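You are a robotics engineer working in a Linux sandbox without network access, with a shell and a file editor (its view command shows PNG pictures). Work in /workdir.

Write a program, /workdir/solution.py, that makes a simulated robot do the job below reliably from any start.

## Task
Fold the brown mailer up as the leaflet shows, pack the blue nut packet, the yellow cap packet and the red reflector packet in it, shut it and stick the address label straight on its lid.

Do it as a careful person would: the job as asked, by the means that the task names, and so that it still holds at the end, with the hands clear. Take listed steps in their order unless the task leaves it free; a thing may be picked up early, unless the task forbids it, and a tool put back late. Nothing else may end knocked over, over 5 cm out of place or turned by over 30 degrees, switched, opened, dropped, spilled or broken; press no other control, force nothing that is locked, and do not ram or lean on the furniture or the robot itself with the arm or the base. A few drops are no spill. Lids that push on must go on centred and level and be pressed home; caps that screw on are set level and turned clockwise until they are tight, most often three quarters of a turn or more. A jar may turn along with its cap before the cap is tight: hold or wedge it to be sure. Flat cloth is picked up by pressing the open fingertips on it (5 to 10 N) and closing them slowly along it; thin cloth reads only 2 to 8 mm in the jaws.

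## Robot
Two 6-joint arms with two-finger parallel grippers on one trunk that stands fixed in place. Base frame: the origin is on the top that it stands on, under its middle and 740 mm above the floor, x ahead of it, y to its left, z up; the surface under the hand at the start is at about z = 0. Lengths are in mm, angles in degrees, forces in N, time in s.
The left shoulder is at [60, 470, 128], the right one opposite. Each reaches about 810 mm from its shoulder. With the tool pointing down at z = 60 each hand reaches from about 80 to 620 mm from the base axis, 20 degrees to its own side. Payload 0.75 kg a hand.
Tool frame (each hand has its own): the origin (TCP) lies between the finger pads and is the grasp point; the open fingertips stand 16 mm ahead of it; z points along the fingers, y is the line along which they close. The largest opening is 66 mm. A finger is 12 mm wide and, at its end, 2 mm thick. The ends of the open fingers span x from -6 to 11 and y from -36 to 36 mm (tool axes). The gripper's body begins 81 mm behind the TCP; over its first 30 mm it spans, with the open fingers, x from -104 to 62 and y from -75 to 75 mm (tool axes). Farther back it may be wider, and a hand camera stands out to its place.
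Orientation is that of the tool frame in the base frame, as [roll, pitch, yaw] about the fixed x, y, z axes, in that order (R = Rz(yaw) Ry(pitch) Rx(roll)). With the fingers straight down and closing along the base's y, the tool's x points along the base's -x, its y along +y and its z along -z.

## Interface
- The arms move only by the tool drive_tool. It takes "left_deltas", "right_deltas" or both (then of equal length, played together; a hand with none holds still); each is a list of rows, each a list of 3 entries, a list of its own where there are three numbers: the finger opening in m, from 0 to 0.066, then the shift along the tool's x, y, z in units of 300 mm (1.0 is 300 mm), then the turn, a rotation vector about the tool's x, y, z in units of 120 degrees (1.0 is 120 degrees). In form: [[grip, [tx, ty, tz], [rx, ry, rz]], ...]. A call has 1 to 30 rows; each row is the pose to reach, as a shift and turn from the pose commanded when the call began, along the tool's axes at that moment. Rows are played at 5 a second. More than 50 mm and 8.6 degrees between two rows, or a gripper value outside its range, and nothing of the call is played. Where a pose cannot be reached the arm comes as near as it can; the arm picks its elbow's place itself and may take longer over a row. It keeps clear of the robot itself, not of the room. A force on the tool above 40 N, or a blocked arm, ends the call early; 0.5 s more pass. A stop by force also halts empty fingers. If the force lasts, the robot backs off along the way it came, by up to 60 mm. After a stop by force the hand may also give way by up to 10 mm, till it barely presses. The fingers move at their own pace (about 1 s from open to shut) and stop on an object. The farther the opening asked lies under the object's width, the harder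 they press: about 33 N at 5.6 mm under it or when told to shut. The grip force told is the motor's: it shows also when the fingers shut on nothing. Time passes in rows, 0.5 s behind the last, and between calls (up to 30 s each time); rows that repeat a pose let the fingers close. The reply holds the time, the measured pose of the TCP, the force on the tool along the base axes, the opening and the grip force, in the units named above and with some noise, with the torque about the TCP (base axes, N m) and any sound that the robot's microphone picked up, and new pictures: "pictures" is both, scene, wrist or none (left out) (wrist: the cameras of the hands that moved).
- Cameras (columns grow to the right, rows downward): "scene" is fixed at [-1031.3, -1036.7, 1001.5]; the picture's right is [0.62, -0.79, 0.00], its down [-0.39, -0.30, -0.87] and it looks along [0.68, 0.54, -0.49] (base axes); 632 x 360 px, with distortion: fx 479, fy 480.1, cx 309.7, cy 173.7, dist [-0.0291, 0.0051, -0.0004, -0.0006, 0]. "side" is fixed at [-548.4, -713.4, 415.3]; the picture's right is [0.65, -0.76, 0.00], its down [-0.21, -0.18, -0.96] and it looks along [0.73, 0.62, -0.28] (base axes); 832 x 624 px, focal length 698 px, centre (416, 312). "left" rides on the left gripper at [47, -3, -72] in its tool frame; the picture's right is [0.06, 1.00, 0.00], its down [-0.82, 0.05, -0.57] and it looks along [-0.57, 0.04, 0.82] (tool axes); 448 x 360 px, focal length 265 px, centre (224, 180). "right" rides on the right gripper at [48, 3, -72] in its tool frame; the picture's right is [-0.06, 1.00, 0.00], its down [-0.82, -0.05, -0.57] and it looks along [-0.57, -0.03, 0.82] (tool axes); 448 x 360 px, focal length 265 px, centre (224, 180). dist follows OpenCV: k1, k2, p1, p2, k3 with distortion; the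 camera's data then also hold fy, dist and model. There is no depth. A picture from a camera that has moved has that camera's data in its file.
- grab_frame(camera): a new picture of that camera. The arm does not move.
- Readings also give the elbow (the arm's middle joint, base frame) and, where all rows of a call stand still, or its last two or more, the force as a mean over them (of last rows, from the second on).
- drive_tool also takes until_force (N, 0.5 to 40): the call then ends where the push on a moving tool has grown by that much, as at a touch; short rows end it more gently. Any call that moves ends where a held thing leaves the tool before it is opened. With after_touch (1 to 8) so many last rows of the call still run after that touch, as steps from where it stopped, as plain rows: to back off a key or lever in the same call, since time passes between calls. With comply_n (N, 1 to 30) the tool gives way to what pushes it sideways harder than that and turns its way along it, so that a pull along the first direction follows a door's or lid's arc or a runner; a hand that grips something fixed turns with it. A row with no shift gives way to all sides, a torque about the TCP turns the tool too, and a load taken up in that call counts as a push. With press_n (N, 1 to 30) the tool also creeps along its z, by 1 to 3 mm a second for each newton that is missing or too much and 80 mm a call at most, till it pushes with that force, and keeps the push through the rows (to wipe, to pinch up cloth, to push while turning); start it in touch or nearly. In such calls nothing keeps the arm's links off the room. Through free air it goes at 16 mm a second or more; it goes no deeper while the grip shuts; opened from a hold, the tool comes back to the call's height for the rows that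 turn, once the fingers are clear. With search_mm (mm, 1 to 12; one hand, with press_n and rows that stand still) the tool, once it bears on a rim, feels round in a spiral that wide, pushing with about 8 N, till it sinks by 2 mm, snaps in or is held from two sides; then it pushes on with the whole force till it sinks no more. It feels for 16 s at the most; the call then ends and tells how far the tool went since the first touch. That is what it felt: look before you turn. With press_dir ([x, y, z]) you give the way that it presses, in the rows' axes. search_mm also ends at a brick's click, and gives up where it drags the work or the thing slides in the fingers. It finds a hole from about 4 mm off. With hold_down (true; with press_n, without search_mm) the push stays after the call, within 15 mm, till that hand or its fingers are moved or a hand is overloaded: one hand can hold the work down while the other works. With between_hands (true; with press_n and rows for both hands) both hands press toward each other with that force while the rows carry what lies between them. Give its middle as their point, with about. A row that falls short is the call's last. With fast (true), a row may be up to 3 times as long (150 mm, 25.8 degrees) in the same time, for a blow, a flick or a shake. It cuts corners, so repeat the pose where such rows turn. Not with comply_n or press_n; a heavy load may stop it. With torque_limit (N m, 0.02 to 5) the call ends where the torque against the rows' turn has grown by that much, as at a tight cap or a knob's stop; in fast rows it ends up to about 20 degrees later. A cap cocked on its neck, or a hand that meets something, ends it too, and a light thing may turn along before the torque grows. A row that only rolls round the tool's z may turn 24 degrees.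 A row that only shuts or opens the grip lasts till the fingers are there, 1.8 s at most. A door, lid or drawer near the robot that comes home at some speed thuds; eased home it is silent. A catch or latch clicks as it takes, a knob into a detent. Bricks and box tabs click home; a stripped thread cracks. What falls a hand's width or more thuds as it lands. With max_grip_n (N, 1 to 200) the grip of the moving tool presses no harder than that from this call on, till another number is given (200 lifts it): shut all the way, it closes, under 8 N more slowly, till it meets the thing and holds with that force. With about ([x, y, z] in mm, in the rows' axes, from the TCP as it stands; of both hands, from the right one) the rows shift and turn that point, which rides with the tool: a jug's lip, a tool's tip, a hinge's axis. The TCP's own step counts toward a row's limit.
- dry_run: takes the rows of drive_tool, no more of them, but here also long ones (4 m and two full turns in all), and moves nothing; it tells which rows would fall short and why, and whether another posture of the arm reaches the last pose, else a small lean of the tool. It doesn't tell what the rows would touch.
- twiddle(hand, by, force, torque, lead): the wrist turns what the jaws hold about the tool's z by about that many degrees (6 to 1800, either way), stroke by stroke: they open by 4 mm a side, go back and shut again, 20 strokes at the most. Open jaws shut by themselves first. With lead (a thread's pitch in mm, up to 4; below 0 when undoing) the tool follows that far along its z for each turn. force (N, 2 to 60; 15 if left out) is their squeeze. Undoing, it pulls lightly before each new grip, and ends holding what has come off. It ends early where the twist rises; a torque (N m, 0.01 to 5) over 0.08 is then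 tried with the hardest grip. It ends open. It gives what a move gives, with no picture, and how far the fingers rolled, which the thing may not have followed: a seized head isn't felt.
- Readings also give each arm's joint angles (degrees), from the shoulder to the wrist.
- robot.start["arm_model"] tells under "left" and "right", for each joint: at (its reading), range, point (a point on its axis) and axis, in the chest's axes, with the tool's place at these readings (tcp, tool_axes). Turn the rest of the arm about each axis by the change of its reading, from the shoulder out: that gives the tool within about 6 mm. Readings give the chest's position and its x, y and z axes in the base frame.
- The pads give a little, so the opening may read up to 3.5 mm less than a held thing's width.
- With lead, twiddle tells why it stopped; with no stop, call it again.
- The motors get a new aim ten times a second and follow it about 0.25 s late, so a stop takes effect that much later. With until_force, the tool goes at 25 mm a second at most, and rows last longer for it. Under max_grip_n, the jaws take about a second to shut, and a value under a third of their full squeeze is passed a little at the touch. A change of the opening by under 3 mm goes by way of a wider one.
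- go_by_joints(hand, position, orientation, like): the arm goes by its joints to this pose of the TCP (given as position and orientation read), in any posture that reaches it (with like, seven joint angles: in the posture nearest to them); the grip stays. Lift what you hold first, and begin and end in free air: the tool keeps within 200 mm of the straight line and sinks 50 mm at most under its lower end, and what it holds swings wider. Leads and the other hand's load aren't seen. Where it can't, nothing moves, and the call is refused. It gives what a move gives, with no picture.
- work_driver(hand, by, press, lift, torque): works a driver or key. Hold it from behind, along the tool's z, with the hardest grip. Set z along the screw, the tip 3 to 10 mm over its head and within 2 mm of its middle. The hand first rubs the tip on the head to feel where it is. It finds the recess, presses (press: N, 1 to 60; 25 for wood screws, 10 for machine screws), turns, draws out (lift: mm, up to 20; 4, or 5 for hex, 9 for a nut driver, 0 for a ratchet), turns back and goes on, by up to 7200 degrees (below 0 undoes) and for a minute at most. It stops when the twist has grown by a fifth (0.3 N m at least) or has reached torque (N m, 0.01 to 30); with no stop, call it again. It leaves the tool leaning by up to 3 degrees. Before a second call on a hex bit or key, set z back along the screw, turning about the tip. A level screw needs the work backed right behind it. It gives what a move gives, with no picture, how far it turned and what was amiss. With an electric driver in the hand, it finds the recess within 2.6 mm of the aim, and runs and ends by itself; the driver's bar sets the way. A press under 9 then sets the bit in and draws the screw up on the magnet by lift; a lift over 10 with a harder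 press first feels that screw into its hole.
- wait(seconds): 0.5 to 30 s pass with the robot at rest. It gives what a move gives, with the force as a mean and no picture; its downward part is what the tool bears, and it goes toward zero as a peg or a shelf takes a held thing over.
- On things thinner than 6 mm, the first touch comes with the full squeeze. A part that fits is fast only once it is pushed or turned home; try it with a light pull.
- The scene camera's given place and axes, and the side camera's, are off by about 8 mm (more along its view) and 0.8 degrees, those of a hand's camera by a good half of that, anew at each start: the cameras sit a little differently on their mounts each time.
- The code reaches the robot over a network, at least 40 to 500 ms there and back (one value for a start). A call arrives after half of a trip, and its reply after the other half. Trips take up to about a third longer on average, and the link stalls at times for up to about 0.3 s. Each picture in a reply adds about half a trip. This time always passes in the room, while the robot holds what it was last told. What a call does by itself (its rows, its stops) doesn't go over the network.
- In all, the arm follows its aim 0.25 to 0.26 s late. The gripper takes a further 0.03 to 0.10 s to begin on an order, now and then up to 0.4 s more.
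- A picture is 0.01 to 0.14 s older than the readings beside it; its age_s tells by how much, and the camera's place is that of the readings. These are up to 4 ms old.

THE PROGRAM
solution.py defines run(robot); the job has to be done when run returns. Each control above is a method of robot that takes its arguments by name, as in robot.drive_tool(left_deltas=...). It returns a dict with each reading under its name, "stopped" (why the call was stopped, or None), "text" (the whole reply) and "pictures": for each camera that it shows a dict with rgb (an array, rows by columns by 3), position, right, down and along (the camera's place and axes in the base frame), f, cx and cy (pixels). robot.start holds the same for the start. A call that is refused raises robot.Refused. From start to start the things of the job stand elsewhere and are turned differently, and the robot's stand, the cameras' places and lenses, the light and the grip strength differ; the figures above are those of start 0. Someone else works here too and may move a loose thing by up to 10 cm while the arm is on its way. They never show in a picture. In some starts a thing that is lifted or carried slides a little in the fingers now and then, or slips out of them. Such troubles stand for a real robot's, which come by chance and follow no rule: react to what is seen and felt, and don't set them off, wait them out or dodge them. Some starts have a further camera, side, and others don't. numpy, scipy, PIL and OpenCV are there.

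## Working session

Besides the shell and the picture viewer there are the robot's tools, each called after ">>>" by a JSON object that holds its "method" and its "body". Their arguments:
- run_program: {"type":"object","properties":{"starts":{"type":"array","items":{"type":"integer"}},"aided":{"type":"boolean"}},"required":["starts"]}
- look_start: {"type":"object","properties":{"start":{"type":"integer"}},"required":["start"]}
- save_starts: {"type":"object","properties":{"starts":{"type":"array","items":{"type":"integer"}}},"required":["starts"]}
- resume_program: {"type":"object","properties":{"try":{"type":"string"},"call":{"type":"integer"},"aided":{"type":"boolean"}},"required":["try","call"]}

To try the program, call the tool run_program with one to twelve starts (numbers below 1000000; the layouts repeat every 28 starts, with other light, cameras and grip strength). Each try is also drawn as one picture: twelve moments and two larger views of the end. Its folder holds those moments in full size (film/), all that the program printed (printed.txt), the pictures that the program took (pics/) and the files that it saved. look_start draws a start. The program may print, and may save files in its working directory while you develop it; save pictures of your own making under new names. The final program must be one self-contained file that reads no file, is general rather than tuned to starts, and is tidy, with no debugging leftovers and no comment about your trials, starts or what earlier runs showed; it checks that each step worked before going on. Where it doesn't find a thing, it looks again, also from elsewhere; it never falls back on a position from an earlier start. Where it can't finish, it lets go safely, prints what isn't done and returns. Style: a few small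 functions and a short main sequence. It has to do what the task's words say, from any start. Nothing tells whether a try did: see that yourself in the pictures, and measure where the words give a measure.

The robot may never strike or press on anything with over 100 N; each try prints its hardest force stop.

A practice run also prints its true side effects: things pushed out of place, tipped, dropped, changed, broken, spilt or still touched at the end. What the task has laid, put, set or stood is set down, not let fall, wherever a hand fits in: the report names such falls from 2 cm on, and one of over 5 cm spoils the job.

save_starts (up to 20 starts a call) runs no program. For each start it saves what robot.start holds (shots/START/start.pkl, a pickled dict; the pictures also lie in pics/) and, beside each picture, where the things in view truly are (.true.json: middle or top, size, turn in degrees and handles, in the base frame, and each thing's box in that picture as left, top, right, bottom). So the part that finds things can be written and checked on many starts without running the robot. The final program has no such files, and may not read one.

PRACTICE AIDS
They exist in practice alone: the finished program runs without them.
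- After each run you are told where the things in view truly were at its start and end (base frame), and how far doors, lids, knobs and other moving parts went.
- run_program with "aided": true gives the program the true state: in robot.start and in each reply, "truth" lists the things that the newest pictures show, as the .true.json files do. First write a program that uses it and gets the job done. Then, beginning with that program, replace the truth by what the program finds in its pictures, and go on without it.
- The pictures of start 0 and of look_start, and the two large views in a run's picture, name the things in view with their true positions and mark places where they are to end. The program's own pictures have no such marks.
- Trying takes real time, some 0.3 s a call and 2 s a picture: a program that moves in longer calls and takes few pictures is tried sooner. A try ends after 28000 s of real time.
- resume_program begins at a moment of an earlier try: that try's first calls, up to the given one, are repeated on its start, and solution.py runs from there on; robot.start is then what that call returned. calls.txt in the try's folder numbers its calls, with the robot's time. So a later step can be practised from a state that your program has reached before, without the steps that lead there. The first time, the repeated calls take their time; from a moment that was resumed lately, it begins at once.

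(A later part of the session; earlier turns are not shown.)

```bash
cd /workdir; sed -n '209,275p' runs/058_start143/log.txt | cut -c1-250
```

```text
== left wall 216
217 travel:839<approach<pinch t=472 box=[227 54 0]t0 R[-12 -93 83] e[2 0 1] F[0 0 2] g=34.0 
218 LOOK approach:898<pinch<grab_side lr ok 290/0.99 0.3s err=[-0.4 0.9 0.1] front=89(85)
219 pinch:912<grab_side<left_wall t=474 box=[227 54 0]t0 R[-16 -94 34] e[-1 0 2] F[1 1 2] g=34.0 
220 pinch:913<grab_side<left_wall t=476 box=[227 53 0]t0 R[-17 -94 30] e[-1 -1 -2] F[0 1 4] g=8.4 
221 slide:923<left_wall t=478 box=[243 60 8]t0 R[-17 -94 34] e[2 -2 2] F[-2 -3 0] g=8.4 
222 slide:924<left_wall t=479 box=[243 58 8]t0 R[-17 -94 30] e[1 -3 -2] F[0 0 10] g=8.4 
223 LOOK inspect:889<slide<left_wall l ok 203/0.95 0.2s err=[0.3 3.9 0.1] front=89(85)
224 raise_side:1188<side_wall<left_wall t=483 box=[241 58 8]t12 R[-17 -98 30] e[-1 -1 -2] F[1 4 -0] g=8.4 
225 travel:839<raise_side<side_wall t=487 box=[242 57 8]t12 L[-1 212 57] e[0 1 2] F[1 0 1] g=65.5 
226 raise_side:1190<side_wall<left_wall t=488 box=[243 56 8]t11 R[-17 -97 31] e[1 -2 -2] F[1 4 -2] g=8.4 L[-1 177 55] e[2 -1 -1] F[-1 2 0] g=65.7 
227 raise_side:1192<side_wall<left_wall t=491 box=[242 63 8]t1 R[-17 -95 34] e[0 0 2] F[-1 -4 -0] g=8.4 L[-2 157 73] e[0 0 -3] F[0 0 -4] g=65.7 Linner=7 Louter=29 Ltop=8
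228 raise_side:1193<side_wall<left_wall t=492 box=[241 58 8]t0 R[-17 -94 30] e[-1 -3 -2] F[-1 0 4] g=8.4 
229 raise_side:1195<side_wall<left_wall t=495 box=[244 55 7]t5 L[-10 87 116] e[5 9 -6] F[-4 15 1] g=66.0 Lfrontear=88 Linner=-13 Louter=80 Ltop=-11
230 roll_over:1210<side_wall<left_wall t=498 box=[256 45 8]t6 L[-11 67 102] e[12 15 -8] F[-3 30 8] g=66.1 o90.4 t-42.6 i-8.6 tab(148.66,103.45) f85.4 b90.7 Lfrontear=90
231 roll_over:1211<side_wall<left_wall t=501 box=[257 43 8]t5 L[-13 92 78] e[11 13 -11] F[1 17 -0] g=2.9 o91.6 t-35.3 i-11.7 tab(142.86,108.25) f85.4 b90.7 Lbackear=140 Lfrontear=114
232 roll_over:1212<side_wall<left_wall t=504 box=[245 52 8]t0 L[-14 101 75] e[1 0 -4] F[1 -3 -0] g=66.0 o73.3 t-11.2 i-4.5 tab(150.29,114.68) f85.4 b90.7 Lfrontear=87
233 roll_over:1213<side_wall<left_wall t=506 box=[245 52 8]t0 L[-14 89 61] e[2 1 -2] F[2 -2 0] g=51.8 o78.0 t-13.5 i-5.3 tab(143.92,116.88) f85.4 b90.7 Lbackear=89
234 close_roll:1231<side_wall<left_wall t=507 box=[245 52 8]t0 L[-15 86 50] e[0 1 -1] F[-1 3 0] g=51.8 o77.4 t-13.6 i-5.4 tab(145.32,116.28) f85.4 b90.7 
235 close_roll:1231<side_wall<left_wall t=509 box=[245 52 8]t0 L[-14 89 43] e[1 1 -1] F[-1 3 -1] g=43.9 o79.9 t-10.1 i-4.0 tab(135.30,120.69) f85.4 b90.7 
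236 close_roll:1231<side_wall<left_wall t=511 box=[245 52 8]t0 L[-15 93 38] e[1 1 -1] F[-1 3 -1] g=36.0 o85.2 t-8.9 i-3.5 tab(122.30,124.21) f85.4 b90.7 Lfrontear=89
237 close_roll:1231<side_wall<left_wall t=512 box=[245 52 8]t0 L[-15 97 37] e[1 -2 3] F[-2 4 9] g=20.8 o90.4 t-5.9 i-2.1 tab(106.18,126.74) f85.4 b90.7 
238 close_roll:1232<side_wall<left_wall t=514 box=[245 52 8]t0 L[-15 99 38] e[1 -2 4] F[-4 7 14] g=5.5 o90.4 t-1.8 i0.7 tab(98.49,127.29) f85.4 b90.7 
239 withdraw:1690 t=516 box=[245 52 8]t0 L[-15 98 38] e[1 -3 4] F[-1 2 5] g=29.5 
240 withdraw:1693 t=517 box=[245 53 7]t1 L[-14 96 89] e[4 1 -5] F[0 1 -4] g=29.7 Linner=-2 Louter=88 Ltop=-4
241 withdraw:1690 t=518 box=[243 52 8]t2 R[-17 -84 34] e[0 1 2] F[1 0 -1] g=30.6 
242 withdraw:1693 t=519 box=[255 6 9]t0 R[-24 -36 91] e[-1 1 -1] F[1 0 -2] g=30.4 Lfrontear=86 Louter=69 Ltop=-7
243 travel:839<watch<inspect t=523 box=[257 -4 10]t0 L[31 246 269] e[2 -1 -1] F[2 -2 1] g=29.5 
244 watch:881<inspect t=524 box=[257 -4 10]t0 L[31 247 269] e[1 1 -1] F[2 -2 2] g=65.5 
245 travel:839<watch<inspect t=528 box=[257 -4 10]t0 R[-56 -97 262] e[-1 0 1] F[2 3 1] g=30.4 Linner=-5 Ltop=-10
246 watch:881<inspect t=530 box=[257 -4 10]t0 R[-55 -98 261] e[0 0 -0] F[2 4 1] g=66.0 
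247 LOOK inspect:889 lr ok 308/0.50 439/0.66 406/0.70 692/0.96 4.9s err=[1.3 2.4 -0.6] Lfrontear=82(86) Louter=32(69) Ltop=-2(-10) Linner=25(-5)
248 travel:839<approach<pinch t=539 box=[257 -4 10]t0 R[-12 -92 82] e[2 0 -0] F[0 0 1] g=34.0 
249 LOOK approach:898<pinch<grab_side lr ok 343/0.91 343/0.91 0.5s err=[0.5 1.9 -0.7] front=89(85) Lfrontear=82(86) Louter=32(69) Ltop=-2(-10) Linner=25(-5)
250 pinch:912<grab_side<left_wall t=542 box=[257 -4 10]t0 R[-15 -94 32] e[1 -1 -0] F[1 2 1] g=34.0 
251 pinch:913<grab_side<left_wall t=544 box=[258 -3 9]t0 R[-15 -94 30] e[0 -1 -2] F[0 0 6] g=8.4 
252 slide:923<left_wall t=546 box=[238 61 8]t0 R[-15 -93 33] e[-2 0 1] F[-2 -4 -0] g=8.4 
253 slide:924<left_wall t=548 box=[237 60 8]t0 R[-14 -94 30] e[-2 -1 -2] F[1 2 11] g=8.4 
254 LOOK inspect:889<slide<left_wall l ok 293/0.92 293/0.92 0.5s err=[2.1 4.0 0.3] Lfrontear=82(86) Louter=32(69) Ltop=-2(-10) Linner=25(-5)
255 travel:839<gather<side_wall t=552 box=[237 60 8]t0 L[-12 133 97] e[1 -1 -3] F[0 0 1] g=65.5 o49.3 t-10.5 i-4.6 tab(191.40,84.21) f85.3 b90.2 Lfrontear=84
256 gather:1221<side_wall<left_wall t=555 box=[238 60 8]t0 L[-14 115 56] e[-1 1 0] F[-2 2 0] g=65.5 o37.6 t-12.5 i-5.4 tab(207.39,60.60) f85.3 b90.2 
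257 gather:1222<side_wall<left_wall t=557 box=[238 60 8]t0 L[-13 80 64] e[0 2 1] F[-1 3 1] g=51.8 o38.8 t-12.5 i-5.4 tab(206.13,62.88) f85.3 b90.2 
258 close_roll:1231<side_wall<left_wall t=559 box=[238 60 8]t0 L[-14 78 53] e[0 1 1] F[-1 2 0] g=51.6 o38.8 t-12.5 i-5.4 tab(206.13,62.88) f85.3 b90.2 Lfrontear=86
259 close_roll:1231<side_wall<left_wall t=560 box=[238 60 8]t0 L[-14 81 46] e[0 2 1] F[-1 2 -1] g=43.6 o38.8 t-12.5 i-5.4 tab(206.13,62.88) f85.3 b90.2 
260 close_roll:1231<side_wall<left_wall t=562 box=[238 60 8]t0 L[-14 84 40] e[0 1 2] F[-1 3 -0] g=35.7 o38.8 t-12.5 i-5.4 tab(206.13,62.88) f85.3 b90.2 
261 close_roll:1231<side_wall<left_wall t=563 box=[238 60 8]t0 L[-14 92 36] e[0 1 2] F[-2 3 -1] g=20.1 o38.8 t-12.5 i-5.4 tab(206.13,62.88) f85.3 b90.2 
262 close_roll:1232<side_wall<left_wall t=565 box=[238 60 8]t0 L[-15 97 34] e[-1 1 0] F[-2 0 3] g=2.7 o38.8 t-12.5 i-5.4 tab(206.13,62.88) f85.3 b90.2 Lfrontear=90
263 withdraw:1690 t=566 box=[237 60 8]t0 L[-13 97 35] e[-1 2 0] F[0 1 -1] g=29.7 Lfrontear=84
264 withdraw:1693 t=568 box=[238 60 8]t0 L[-15 91 91] e[-1 0 -3] F[1 -1 -3] g=29.7 
265 withdraw:1690 t=570 box=[240 61 7]t0 R[-15 -94 31] e[-1 0 -1] F[0 1 -2] g=30.4 
266 withdraw:1693 t=570 box=[240 61 7]t0 R[-12 -93 91] e[1 1 -1] F[1 0 -2] g=30.4 
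267 travel:839<watch<inspect t=574 box=[244 64 4]t0 L[14 182 270] e[2 0 -0] F[2 -1 2] g=29.7 
268 watch:881<inspect t=575 box=[244 64 4]t0 L[12 183 270] e[0 1 -0] F[2 -2 2] g=65.7 
269 travel:839<watch<inspect t=579 box=[244 64 4]t0 R[-38 -170 261] e[-1 -1 -0] F[1 2 3] g=30.4 
270 watch:881<inspect t=581 box=[244 64 4]t0 R[-38 -170 261] e[-1 -1 0] F[0 1 -1] g=66.0 
271 LOOK inspect:889 lr ok 530/0.80 593/0.95 0.8s err=[0.4 2.0 0.4] Louter=20(39) Ltop=12(-12) Linner=41(-5)
272 travel:839<approach<pinch t=586 box=[244 64 4]t0 R[-15 -93 82] e[-1 0 0] F[0 1 1] g=34.0 
273 LOOK approach:898<pinch<grab_side lr ok 300/0.97 0.3s err=[0.7 1.0 0.2] Louter=21(39) Ltop=12(-12) Linner=41(-5)
274 pinch:912<grab_side<left_wall t=589 box=[244 64 4]t0 R[-14 -93 33] e[0 0 1] F[0 1 1] g=34.0 
275 pinch:913<grab_side<left_wall t=591 box=[244 64 4]t0 R[-13 -94 33] e[1 0 1] F[1 1 6] g=8.4 
276 slide:923<left_wall t=592 box=[240 62 8]t0 R[-14 -94 33] e[1 1 1] F[1 4 1] g=8.4 
277 slide:924<left_wall t=593 box=[239 62 8]t0 R[-13 -94 33] e[1 1 1] F[0 0 15] g=8.4 
278 LOOK inspect:889<slide<left_wall l ok 225/0.92 225/0.92 0.4s err=[1.3 2.2 -0.3] Louter=21(39) Ltop=12(-12) Linner=41(-5)
279 raise_side:1188<side_wall<left_wall t=597 box=[241 60 8]t12 R[-14 -98 33] e[2 1 1] F[1 2 1] g=8.4 
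280 travel:839<raise_side<side_wall t=601 box=[242 59 7]t10 L[-5 211 55] e[1 0 -0] F[1 0 3] g=65.7 Linner=-12 Louter=28 Ltop=-31
281 raise_side:1190<side_wall<left_wall t=602 box=[242 58 7]t10 R[-13 -97 33] e[2 0 1] F[2 2 1] g=8.5 L[-6 178 57] e[0 -1 2] F[-1 4 1] g=65.7 Linner=-8 Ltop=-25
282 raise_side:1192<side_wall<left_wall t=605 box=[240 61 8]t0 R[-14 -93 34] e[1 0 2] F[-2 -4 -0] g=8.4 L[-3 162 75] e[-1 1 -1] F[-1 0 -3] g=65.7 Louter=52 Ltop=-19
```

```bash
cd /workdir; sed -n '276,300p' runs/058_start143/log.txt | cut -c1-220; for d in runs/058_* runs/057_*; do echo -n "$d "; awk '/== left wall/{f=1} f&&/raise_side:1195|raise_side:11[0-9][0-9]</{l=$0} f&&/roll_over/{print l; exit}' $d/log.txt | cut -d' ' -f4- | cut -c1-160; done; grep -o " lid=[-0-9]*\|Lwing=[-0-9]*\| back=[-0-9]*" <(sed -n '1,229p' runs/058_start143/log.txt | grep -v LOOK) | tr '\n' ' '
```

```text
283 raise_side:1193<side_wall<left_wall t=606 box=[239 61 7]t0 R[-12 -94 32] e[0 0 0] F[2 6 13] g=8.4 
284 raise_side:1195<side_wall<left_wall t=609 box=[239 61 8]t0 L[-14 75 122] e[-1 0 -0] F[-2 3 0] g=65.8 Lfrontear=90 Linner=0 Ltop=-2
285 roll_over:1210<side_wall<left_wall t=612 box=[239 61 8]t0 L[-14 38 113] e[-1 0 3] F[-1 2 2] g=65.8 o52.1 t40.4 i12.8 tab(118.09,112.72) f85.3 b89.9 
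286 roll_over:1211<side_wall<left_wall t=615 box=[239 61 8]t0 L[-14 62 92] e[-1 -1 2] F[2 -2 2] g=0.0 o90.3 t41.5 i12.5 tab(44.42,100.56) f85.3 b89.9 
287 roll_over:1212<side_wall<left_wall t=618 box=[239 60 8]t0 L[-14 93 81] e[-1 -2 2] F[1 -2 0] g=65.7 o90.2 t43.7 i11.7 tab(43.56,99.28) f85.3 b89.9 
288 roll_over:1213<side_wall<left_wall t=620 box=[239 60 8]t0 L[-14 81 65] e[-1 -1 2] F[0 -1 2] g=52.0 o88.9 t57.7 i13.1 tab(37.17,85.03) f85.3 b89.9 
289 close_roll:1231<side_wall<left_wall t=622 box=[239 60 8]t0 L[-13 78 54] e[0 -2 3] F[-2 2 1] g=52.0 o90.4 t76.6 i12.8 tab(30.96,62.22) f85.3 b89.9 
290 close_roll:1231<side_wall<left_wall t=624 box=[239 60 8]t0 L[-13 81 47] e[0 -2 3] F[-1 2 1] g=44.2 o89.9 t93.7 i11.7 tab(33.45,44.22) f85.3 b89.9 
291 close_roll:1231<side_wall<left_wall t=625 box=[239 60 8]t0 L[-13 84 43] e[0 -2 5] F[-1 1 2] g=36.6 o89.6 t97.6 i23.5 tab(40.09,28.98) f85.3 b89.9 
STOP 292 stopped in row 4 (left hand): the held thing left the tool; the commanded pose is now the measured one
292 close_roll:1231<side_wall<left_wall t=627 box=[239 60 8]t0 L[-13 91 38] e[0 0 0] F[1 -2 3] g=23.4 o89.8 t97.7 i52.3 tab(61.33,7.68) f85.3 b89.9 
293 close_roll:1232<side_wall<left_wall t=628 box=[239 59 8]t0 L[-12 94 38] e[1 -3 4] F[-2 0 8] g=17.6 o89.8 t98.2 i61.2 tab(70.23,3.38) f85.3 b89.9 
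294 lean:1240<work_in<left_wall t=630 box=[238 60 8]t0 L[-12 94 39] e[0 0 -1] F[1 -4 1] g=15.6 o89.0 t94.1 i67.7 tab(72.57,3.37) f85.3 b89.9 
295 lean:1240<work_in<left_wall t=632 box=[237 61 8]t0 L[-12 95 41] e[-2 1 -1] F[2 -4 -0] g=12.8 o89.0 t78.6 i90.4 tab(79.99,3.14) f85.3 b89.9 
296 lean:1240<work_in<left_wall t=633 box=[238 60 8]t0 L[-12 95 42] e[0 -1 3] F[-1 3 4] g=12.8 o90.1 t76.0 i93.1 tab(80.13,3.07) f85.3 b89.9 
297 lean:1240<work_in<left_wall t=635 box=[238 60 8]t0 L[-12 97 42] e[0 0 2] F[0 -3 4] g=9.2 o89.8 t69.4 i108.9 tab(89.95,2.81) f85.3 b89.9 
298 lean:1240<work_in<left_wall t=636 box=[238 61 8]t0 L[-12 96 43] e[-1 -2 2] F[2 -8 2] g=10.9 o90.0 t62.9 i114.3 tab(89.10,3.52) f85.3 b89.9 
299 lean:1240<work_in<left_wall t=638 box=[237 61 8]t0 L[-12 96 42] e[-1 0 1] F[3 -9 23] g=11.1 o89.8 t69.5 i109.0 tab(90.16,2.79) f85.3 b89.9 
300 lean:1240<work_in<left_wall t=640 box=[237 61 8]t0 L[-12 96 36] e[-1 0 0] F[-1 -2 19] g=10.7 o89.8 t69.5 i109.0 tab(90.16,2.79) f85.3 b89.9 
301 lean:1240<work_in<left_wall t=642 box=[237 61 8]t0 L[-12 97 30] e[-1 0 -0] F[0 -3 17] g=10.2 o89.8 t69.5 i109.1 tab(90.26,2.79) f85.3 b89.9 
302 lean:1240<work_in<left_wall t=644 box=[237 61 8]t0 L[-12 97 21] e[-2 0 -2] F[1 -2 17] g=10.0 o89.9 t69.4 i109.2 tab(90.26,2.79) f85.3 b89.9 
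SOUND 303 click, click
303 lean:1240<work_in<left_wall t=646 box=[237 61 8]t0 L[-13 98 15] e[-2 1 -3] F[-1 -2 17] g=9.0 o89.7 t80.8 i99.6 tab(91.81,1.51) f85.3 b89.9 
304 lean:1240<work_in<left_wall t=648 box=[237 61 8]t0 L[-12 98 15] e[-2 0 -3] F[-1 -1 8] g=8.5 o90.4 t82.1 i98.3 tab(91.78,1.28) f85.3 b89.9 
305 lean:1240<work_in<left_wall t=649 box=[234 63 8]t0 L[-13 97 15] e[-5 1 -4] F[1 -9 -0] g=9.0 o89.6 t82.2 i98.2 tab(91.78,1.35) f85.3 b89.9 
runs/058_start136 box=[245 57 7]t2 L[-16 77 123] e[2 -1 1] F[-1 4 -0] g=66.0 Lfrontear=89 Linner=3 Ltop=4
runs/058_start137 box=[236 65 8]t1 L[-9 66 122] e[1 -1 -1] F[-1 3 0] g=65.9 
runs/058_start138 box=[238 59 7]t1 L[-10 74 120] e[2 0 -2] F[-1 3 -1] g=66.0 Lfrontear=89
runs/058_start139 box=[238 61 7]t1 L[-13 72 123] e[2 -1 0] F[-2 3 -1] g=66.0 Lfrontear=89 Louter=87
runs/058_start140 box=[243 63 8]t2 L[-15 71 122] e[1 0 -0] F[0 3 -0] g=65.9 Lfrontear=89 Linner=4 Ltop=4
runs/058_start141 box=[244 59 7]t1 L[-17 76 124] e[1 1 2] F[-1 4 -0] g=66.1 Louter=84
runs/058_start142 box=[237 62 8]t1 L[-11 72 123] e[0 -1 -0] F[-1 2 -1] g=65.9 Lfrontear=89
runs/058_start143 box=[244 55 7]t5 L[-10 87 116] e[5 9 -6] F[-4 15 1] g=66.0 Lfrontear=88 Linner=-13 Louter=80 Ltop=-11
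runs/058_start144 box=[240 59 7]t2 L[-13 74 122] e[0 -1 -0] F[0 3 -1] g=65.8 Linner=3 Ltop=4
runs/058_start145 box=[233 59 7]t1 L[-9 74 122] e[1 0 -0] F[-1 4 -0] g=65.6 Lfrontear=89
runs/058_start146 box=[242 61 8]t1 L[-15 73 123] e[1 0 0] F[-1 3 1] g=65.9 Lfrontear=88
runs/058_start147 box=[237 60 7]t1 L[-12 72 123] e[1 -2 -0] F[-1 3 0] g=65.8 Lfrontear=89 Linner=4 Ltop=4
runs/057_start124 box=[239 61 7]t1 L[-13 73 123] e[1 1 1] F[-2 3 0] g=66.0 Lfrontear=89 Linner=4 Ltop=4 Rtop=83
runs/057_start125 box=[229 64 8]t1 L[-2 69 123] e[1 0 0] F[-2 3 -1] g=66.0 Lfrontear=89
runs/057_start126 box=[241 59 8]t1 L[-15 76 122] e[-1 -1 -1] F[-1 3 -1] g=65.9 Lfrontear=89
runs/057_start127 box=[243 63 7]t1 L[-16 71 122] e[2 -1 -1] F[-1 4 0] g=65.5 Lfrontear=89 Louter=86
runs/057_start128 box=[238 64 8]t2 L[-11 71 122] e[1 1 -1] F[-2 4 -0] g=65.9 Lfrontear=89
runs/057_start129 box=[239 64 8]t1 L[-14 72 122] e[-1 1 -0] F[-2 3 -1] g=66.0 Lfrontear=89
runs/057_start130 box=[243 62 8]t1 L[-18 70 123] e[-1 0 0] F[-2 2 0] g=65.6 Lfrontear=89
runs/057_start131 box=[243 64 8]t1 L[-16 70 123] e[2 0 0] F[-2 2 0] g=65.9 Lfrontear=89
runs/057_start132 box=[242 59 7]t2 L[-16 76 122] e[0 1 -1] F[0 3 -0] g=66.0 Linner=4 Ltop=4 Rinner=96
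runs/057_start133 box=[237 61 8]t1 L[-10 73 123] e[1 0 0] F[-1 3 -0] g=66.1 Lfrontear=89
runs/057_start134 box=[234 65 8]t1 L[-8 65 122] e[-1 0 -0] F[-2 3 -0] g=66.0 Lfrontear=89 Linner=5 Ltop=6
runs/057_start135 box=[239 64 7]t1 L[-14 73 123] e[0 0 0] F[-1 4 -0] g=65.9 Lfrontear=89
 back=88  lid=19  back=75  lid=6  back=70  back=62  back=66  back=73  back=68  back=90  lid=4 
```

```bash
cd /workdir; cat dev/box.py; cat > /tmp/lidat.py <<'E'
import pickle,glob,sys
for d in sorted(glob.glob('/workdir/runs/05[678]_*')):
    try:
        marks=pickle.load(open(d+'/marks.pkl','rb'))
    except Exception as e: continue
    if 'left wall' not in marks: continue
    n=marks['left wall'][0]
    f=open(d+'/looks.pkl','rb'); best=None
    while 1:
        try: L=pickle.load(f)
        except EOFError: break
        if L['n']>n and L['kind']=='look' and 'slide' in L['where']: best=L; break
    if best:
        t=best['truth']; print(d[-12:], {k:t[k]['now'] for k in ('back','lid','left_wing','front') if k in t}, 'sum', round(t['back']['now']+t['lid']['now'],1))
E
python3 /tmp/lidat.py
```

```text
# ---------------------------------------------------------------- the mailer
# Its frame lies on the table under the middle of the base; x runs to the lid, y to the left.

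CARD = 3.


def mirrored(half):
    return half + [(x, -y) for x, y in reversed(half)]


def build_panels():
    """name: (parent, a point of its crease, the crease's axis, outline on the flat blank)."""
    ear = [(58.5, 94.7), (58.5, 143), (62, 147), (97, 147), (110.5, 123), (112.5, 94.7)]
    notch = [(-115.5, 10), (-111, 9), (-107, 5.5), (-105.5, 0.1)]
    panels = {
        'base': (None, None, None, mirrored([(-56.5, 98), (56.5, 98)])),
        'front': ('base', (-56.5, 0), (0, 1, 0), mirrored(notch[::-1] + [(-115.5, 94.7), (-56.5, 94.7)])),
        'back': ('base', (56.5, 0), (0, -1, 0), mirrored([(56.5, 94.7), (115.5, 94.7)])),
        'lid': ('back', (115.5, 0), (0, -1, 0), mirrored([(115.5, 87), (225, 87)])),
        'tuck': ('lid', (225, 0), (0, -1, 0), mirrored([(225, 83), (257, 83), (267, 80.3), (274.3, 73), (277, 63)]))}
    for s, sign in (('left', 1), ('right', -1)):
        for name, parent, crease, outline in (
                ('front_ear', 'front', 94.7, [(-x, y) for x, y in ear[::-1]]),
                ('back_ear', 'back', 94.7, ear),
                ('wing', 'lid', 87, [(116.5, 87), (120, 103), (130, 116), (145, 128), (165, 137), (200, 137), (218, 87)]),
                ('outer', 'base', 98, [(-56.5, 98), (-56.5, 157), (56.5, 157), (56.5, 98)]),
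                ('top', s + '_outer', 157, [(-53, 157), (-53, 163.7), (53, 163.7), (53, 157)]),
                ('inner', s + '_top', 163.7, [(-53, 163.7), (-49.5, 221), (49.5, 221), (53, 163.7)])):
            panels[s + '_' + name] = (parent, (0, sign * crease), (sign, 0, 0), [(x, sign * y) for x, y in outline[::sign]])
    return panels


PANELS = build_panels()


def panel_frames(angles):
    """For each panel, the transform from the flat blank to its folded place."""
    frames = {'base': np.eye(4)}
    for name, (parent, point, axis, _) in PANELS.items():
        if parent:
            frames[name] = frames[parent] @ turn(axis, angles.get(name, 0), np.r_[point, CARD / 2])
    return frames



class Box:
    """Where the mailer is thought to lie (x, y, turn), its creases' angles, and how unsure those are."""

    def __init__(self):
        self.place, self.angles = np.zeros(3), {name: 0. for name in PANELS if name != 'base'}
        self.unsure, self.locked, self.labelled = {}, set(), False

    @property
    def pose(self):
        return planar(*self.place)

    def frame(self, panel, **angles):
        return self.pose @ panel_frames({**self.angles, **angles})[panel]

    def way(self, x, y, z):
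        """A direction given in the mailer's axes."""
        return apply(turn('z', self.place[2]), (x, y, z))

    def expect(self, unsure, **angles):
        self.angles.update(angles)
        self.unsure.update(dict.fromkeys(angles, unsure))
056_start112 {'back': 83.9, 'lid': 3.3, 'left_wing': 0.1, 'front': 91.0} sum 87.2
056_start113 {'back': 90.8, 'lid': 3.1, 'left_wing': 0.1, 'front': 91.0} sum 93.9
056_start115 {'back': 89.2, 'lid': 4.2, 'left_wing': 0.2, 'front': 89.6} sum 93.4
056_start116 {'back': 83.4, 'lid': 4.7, 'left_wing': 0.3, 'front': 91.2} sum 88.1
056_start117 {'back': 90.7, 'lid': 3.4, 'left_wing': 0.3, 'front': 91.2} sum 94.1
056_start118 {'back': 90.8, 'lid': 2.1, 'left_wing': 0.2, 'front': 90.9} sum 92.9
056_start119 {'back': 83.3, 'lid': 3.6, 'left_wing': 0.3, 'front': 91.2} sum 86.9
056_start120 {'back': 91.2, 'lid': 2.3, 'left_wing': 0.4, 'front': 83.6} sum 93.5
056_start121 {'back': 83.5, 'lid': 2.4, 'left_wing': 0.1, 'front': 91.2} sum 85.9
056_start123 {'back': 83.3, 'lid': 3.8, 'left_wing': 0.4, 'front': 91.2} sum 87.1
057_start124 {'back': 90.7, 'lid': 3.1, 'left_wing': 0.2, 'front': 84.3} sum 93.8
057_start125 {'back': 90.0, 'lid': 3.3, 'left_wing': 0.2, 'front': 85.6} sum 93.3
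057_start126 {'back': 90.0, 'lid': 3.4, 'left_wing': 0.4, 'front': 84.2} sum 93.4
057_start127 {'back': 90.4, 'lid': 3.6, 'left_wing': 0.1, 'front': 84.7} sum 94.0
057_start128 {'back': 90.3, 'lid': 3.1, 'left_wing': 0.2, 'front': 85.9} sum 93.4
057_start129 {'back': 89.9, 'lid': 2.9, 'left_wing': 0.3, 'front': 84.9} sum 92.8
057_start130 {'back': 90.0, 'lid': 3.6, 'left_wing': 0.1, 'front': 83.8} sum 93.6
057_start131 {'back': 90.1, 'lid': 3.2, 'left_wing': 0.3, 'front': 84.9} sum 93.3
057_start132 {'back': 90.6, 'lid': 3.5, 'left_wing': 0.2, 'front': 85.1} sum 94.1
057_start133 {'back': 90.2, 'lid': 2.8, 'left_wing': 0.2, 'front': 83.7} sum 93.0
057_start134 {'back': 90.0, 'lid': 3.2, 'left_wing': 0.2, 'front': 85.1} sum 93.2
057_start135 {'back': 89.7, 'lid': 4.1, 'left_wing': 0.3, 'front': 83.8} sum 93.8
058_start136 {'back': 90.4, 'lid': 3.8, 'left_wing': 0.2, 'front': 85.4} sum 94.2
058_start137 {'back': 90.1, 'lid': 3.6, 'left_wing': 0.3, 'front': 85.5} sum 93.7
058_start138 {'back': 89.6, 'lid': 3.8, 'left_wing': 0.3, 'front': 84.7} sum 93.4
058_start139 {'back': 90.1, 'lid': 3.4, 'left_wing': 0.1, 'front': 84.2} sum 93.5
058_start140 {'back': 90.6, 'lid': 3.6, 'left_wing': 0.2, 'front': 84.1} sum 94.2
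058_start141 {'back': 89.4, 'lid': 3.1, 'left_wing': 0.2, 'front': 85.8} sum 92.5
058_start142 {'back': 90.2, 'lid': 4.0, 'left_wing': 0.2, 'front': 85.7} sum 94.2
058_start143 {'back': 90.7, 'lid': 4.3, 'left_wing': 0.2, 'front': 85.4} sum 95.0
058_start144 {'back': 90.6, 'lid': 3.4, 'left_wing': 0.2, 'front': 85.6} sum 94.0
058_start145 {'back': 89.5, 'lid': 4.1, 'left_wing': 0.2, 'front': 85.7} sum 93.6
058_start146 {'back': 90.3, 'lid': 3.7, 'left_wing': 0.2, 'front': 83.4} sum 94.0
058_start147 {'back': 90.8, 'lid': 2.8, 'left_wing': 0.3, 'front': 84.8} sum 93.6
```

```bash
cd /workdir; cat runs/058_start141/printed.txt; awk '/== blue packet/{f=1} /== yellow/{f=0} f' runs/058_start141/log.txt | cut -c1-200 | head -50; echo; cat runs/058_start137/printed.txt; awk '/== red packet/{f=1} /== right wing/{f=0} f' runs/058_start137/log.txt | cut -c1-200 | head -24
```

```text
STOP 264 take_packet:1509<pack stopped in row 3 (right hand): the force on the tool passed its limit at 45 N (the readings are from after the
blue packet: stopped in row 3 (right hand): the force on the tool passed its limit at 45 N (the readings are from after the stop); the commanded pose is now the measured one
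blue packet: stopped in row 1 (right hand): the held thing left the tool; the commanded pose is now the measured one
FAULT 1 yellow cap packet -17
done 14 ['label'] cpu 31
== blue packet 258
259 travel:839<peer<locate t=676 box=[232 53 0]t0 R[-150 -320 236] e[0 -1 0] F[0 1 1] g=66.1 Linner=98
260 FOLLOW follow:1834<spot<locate blu 0.9375 [8.5 -114.0 26.6 -4.1 -0.0] err=[-5.5 4.0 -1.4 -1.1] tilt 0
261 travel:839<take_packet<pack t=682 box=[232 53 0]t0 R[-221 -167 80] e[-1 0 2] F[0 0 1] g=59.9 
262 FOLLOW follow:1834<take_packet<pack blu 1.0 [9.9 -115.7 28.4 -3.4 0.0] err=[-4.1 2.3 0.4 -0.4] tilt 0
263 take_packet:1508<pack t=685 box=[232 53 0]t0 R[-220 -169 41] e[-1 0 -1] F[0 1 2] g=59.9 
STOP 264 stopped in row 3 (right hand): the force on the tool passed its limit at 45 N (the readings are from after the stop); the commande
264 take_packet:1509<pack t=687 box=[232 53 0]t0 R[-219 -166 32] e[0 0 0] F[0 1 3] g=64.4 
265 withdraw:1690 t=689 box=[232 53 0]t0 R[-219 -166 33] e[0 0 1] F[-1 2 -1] g=66.1 
266 withdraw:1693 t=691 box=[232 53 0]t0 R[-206 -174 92] e[2 1 2] F[0 0 -2] g=65.8 
267 travel:839<watch<inspect t=695 box=[232 53 0]t0 R[-15 -171 265] e[0 1 3] F[-1 -3 -2] g=65.8 
268 watch:881<inspect t=696 box=[232 53 0]t0 R[-15 -170 265] e[0 1 3] F[-2 -1 -1] g=65.8 
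269 LOOK inspect:889 lr ok 541/0.95 0.2s err=[-2.4 1.8 0.0] front=90(86) Louter=96(90) Router=93(90)
270 travel:839<peer<locate t=701 box=[232 53 0]t0 R[-148 -321 239] e[2 -1 3] F[0 2 1] g=65.8 
271 FOLLOW follow:1834<spot<locate blu 0.96875 [31.7 -132.0 28.0 -5.0 0.0] err=[-4.3 6.0 -0.0 -1.0] tilt 0
272 travel:839<take_packet<pack t=707 box=[232 53 0]t0 R[-198 -185 79] e[-1 1 -0] F[0 1 2] g=59.9 
273 FOLLOW follow:1834<take_packet<pack blu 1.0 [31.8 -135.9 28.6 -3.9 0.0] err=[-4.2 2.1 0.6 0.1] tilt 0
274 take_packet:1508<pack t=710 box=[232 53 0]t0 R[-199 -189 43] e[-2 0 1] F[-1 0 1] g=59.9 
275 take_packet:1509<pack t=712 box=[232 53 0]t0 R[-198 -187 21] e[-1 2 2] F[1 1 4] g=59.9 
276 take_packet:1510<pack t=715 box=[232 53 0]t0 R[-198 -188 19] e[-1 1 -0] F[1 0 9] g=44.8 
277 carry:1531<lay<lay t=716 box=[232 53 0]t0 R[-197 -189 49] e[0 0 -1] F[0 0 -2] g=40.3 
STOP 278 stopped in row 1 (right hand): the held thing left the tool; the commanded pose is now the measured one
278 travel:839<carry<lay t=717 box=[232 53 0]t0 R[-196 -187 53] e[0 0 0] F[1 -1 1] g=4.8 
279 withdraw:1690 t=720 box=[232 53 0]t0 R[-195 -187 52] e[1 0 -2] F[1 0 1] g=30.0 
280 withdraw:1693 t=722 box=[232 53 0]t0 R[-184 -197 105] e[1 -2 -7] F[0 0 -1] g=30.0 
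281 travel:839<watch<inspect t=726 box=[232 53 0]t0 R[-13 -171 260] e[2 1 -2] F[-2 -1 -1] g=30.0 
282 watch:881<inspect t=728 box=[232 53 0]t0 R[-13 -171 260] e[2 0 -1] F[-1 -2 -2] g=66.1 
283 LOOK inspect:889 lr ok 535/0.94 0.2s err=[-2.4 1.6 -0.0] front=90(86) Louter=96(90) Router=95(90)
284 travel:839<peer<locate t=733 box=[232 53 0]t0 R[-149 -319 234] e[0 0 -2] F[1 2 1] g=66.1 
285 FOLLOW follow:1834<spot<locate blu 0.984375 [31.9 -132.1 27.7 -5.5 0.0] err=[-4.1 5.9 -0.3 -1.5] tilt 0
286 travel:839<take_packet<pack t=738 box=[232 53 0]t0 R[-201 -185 80] e[-4 0 1] F[1 0 1] g=59.9 
287 FOLLOW follow:1834<take_packet<pack blu 1.0 [31.8 -135.9 28.4 -3.5 0.0] err=[-4.2 2.1 0.4 0.5] tilt 0
288 take_packet:1508<pack t=741 box=[232 53 0]t0 R[-198 -190 40] e[-1 -1 -1] F[-1 0 2] g=59.9 
289 take_packet:1509<pack t=743 box=[232 53 0]t0 R[-196 -187 21] e[1 2 1] F[0 2 6] g=59.6 
290 take_packet:1510<pack t=746 box=[232 53 0]t0 R[-197 -188 18] e[0 1 -1] F[0 1 8] g=44.8 
291 carry:1531<lay<lay t=748 box=[232 53 0]t0 R[-197 -190 47] e[0 -1 -3] F[0 0 -3] g=44.8 
293 travel:839<carry<lay t=759 box=[232 53 0]t0 R[-27 -43 103] e[0 0 -4] F[1 4 1] g=44.8 
294 LOOK carry:1533<lay<lay l ok 275/0.95 0.1s err=[-2.3 1.7 0.3] front=90(86) Louter=96(90) Router=96(90)
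295 FOLLOW follow:1834<slid<lay blu 0 [-32.0 0.0 0.0 0.0 0.0] err=[29.3 2.5 -1.6 -0.1] tilt 12
295 FOLLOW follow:1834<slid<lay blu 0 [-24.0 0.0 0.0 0.0 0.0] err=[21.3 2.5 -1.6 -0.1] tilt 12
295 FOLLOW follow:1834<slid<lay blu 0 [-16.0 0.0 0.0 0.0 0.0] err=[13.3 2.5 -1.6 -0.1] tilt 12
295 FOLLOW follow:1834<slid<lay blu 0 [-8.0 0.0 0.0 0.0 0.0] err=[5.3 2.5 -1.6 -0.1] tilt 12
295 FOLLOW follow:1834<slid<lay blu 0.9574468085106383 [1.1 -0.2 -1.8 0.1 0.2] err=[-3.9 2.4 -3.3 0.1] tilt 12
295 FOLLOW follow:1834<slid<lay blu 0 [8.0 0.0 0.0 0.0 0.0] err=[-10.7 2.6 -1.6 -0.1] tilt 12
295 FOLLOW follow:1834<slid<lay blu 0 [16.0 0.0 0.0 0.0 0.0] err=[-18.7 2.6 -1.5 -0.1] tilt 12
295 FOLLOW follow:1834<slid<lay blu 0 [24.0 0.0 0.0 0.0 0.0] err=[-26.7 2.6 -1.5 -0.1] tilt 12
295 FOLLOW follow:1834<slid<lay blu 0 [32.0 0.0 0.0 0.0 0.0] err=[-34.7 2.6 -1.5 -0.1] tilt 12
296 lay:1547<lay<pack t=764 box=[232 53 0]t0 R[-2 -50 27] e[-1 0 -0] F[0 1 1] g=44.8 
297 lay:1548<lay<pack t=766 box=[232 53 0]t0 R[-1 -50 15] e[0 0 0] F[0 2 1] g=44.8 
298 lay:1549<lay<pack t=769 box=[232 53 0]t0 R[-26 -43 103] e[0 0 -3] F[0 1 -2] g=51.8 

front wall: stopped in row 15 (left hand): the held thing left the tool; the commanded pose is now the measured one
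red packet: the fingers have missed the red reflector packet
done 14 ['label'] cpu 33
== red packet 338
339 travel:839<peer<locate t=843 box=[226 61 0]t0 R[-146 -333 251] e[0 0 2] F[0 1 1] g=65.9 
340 FOLLOW follow:1834<spot<locate red 1.0 [136.6 -175.8 27.3 92.9 0.0] err=[4.6 -0.8 -0.7 -0.1] tilt 0
341 travel:839<take_packet<pack t=848 box=[226 61 0]t0 R[-88 -235 80] e[1 -1 1] F[0 0 1] g=55.1 
342 FOLLOW follow:1834<take_packet<pack red 1.0 [136.3 -177.2 27.8 92.8 0.0] err=[4.3 -2.2 -0.2 -0.2] tilt 0
343 take_packet:1508<pack t=851 box=[226 61 0]t0 R[-90 -234 40] e[0 1 -1] F[1 1 1] g=55.1 
344 take_packet:1509<pack t=852 box=[226 61 0]t0 R[-89 -234 19] e[0 1 0] F[0 1 1] g=55.1 
345 take_packet:1510<pack t=856 box=[226 61 0]t0 R[-89 -236 17] e[1 0 -2] F[1 2 0] g=0.0 
346 withdraw:1690 t=858 box=[226 61 0]t0 R[-89 -236 17] e[0 -1 -2] F[0 -1 0] g=30.0 
347 withdraw:1693 t=860 box=[226 61 0]t0 R[-99 -224 76] e[-3 0 -1] F[0 -1 -3] g=30.0 
348 travel:839<watch<inspect t=863 box=[226 61 0]t0 R[-14 -184 272] e[-1 2 -0] F[1 3 1] g=30.0 
349 watch:881<inspect t=865 box=[226 61 0]t0 R[-13 -184 272] e[-1 1 -0] F[1 2 2] g=65.9 
350 LOOK inspect:889 lr ok 565/0.95 0.3s err=[6.5 -2.6 -0.7] front=89(86) Louter=95(90)
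351 travel:839<peer<locate t=869 box=[226 61 0]t0 R[-147 -332 250] e[-1 1 1] F[1 3 2] g=65.9 
352 FOLLOW follow:1834<spot<locate red 1.0 [62.3 -181.7 27.6 101.2 0.0] err=[3.3 0.3 -0.4 0.2] tilt 0
353 travel:839<take_packet<pack t=874 box=[226 61 0]t0 R[-165 -239 79] e[0 1 0] F[-1 0 2] g=55.1 
354 FOLLOW follow:1834<take_packet<pack red 1.0 [62.7 -182.9 27.5 101.0 0.0] err=[3.7 -0.9 -0.5 0.0] tilt 0
355 take_packet:1508<pack t=877 box=[226 61 0]t0 R[-164 -241 40] e[-1 0 -1] F[0 1 2] g=55.1 
356 take_packet:1509<pack t=878 box=[226 61 0]t0 R[-163 -241 18] e[1 0 -1] F[0 1 1] g=55.1 
357 take_packet:1510<pack t=881 box=[226 61 0]t0 R[-163 -241 17] e[0 0 -2] F[0 -1 3] g=39.6 
358 carry:1531<lay<lay t=882 box=[226 61 0]t0 R[-164 -241 46] e[0 0 -2] F[1 0 -2] g=39.6 
359 travel:839<carry<lay t=888 box=[226 61 0]t0 R[-16 -3 99] e[3 -1 -4] F[0 2 2] g=39.6 
360 LOOK carry:1533<lay<lay l ok 241/0.97 0.2s err=[7.1 -3.8 -0.3] front=89(86) Louter=95(90)
361 FOLLOW follow:1834<slid<lay red 0 [-32.0 0.0 0.0 0.0 0.0] err=[38.3 -3.5 -1.7 -1.2] tilt 0
```

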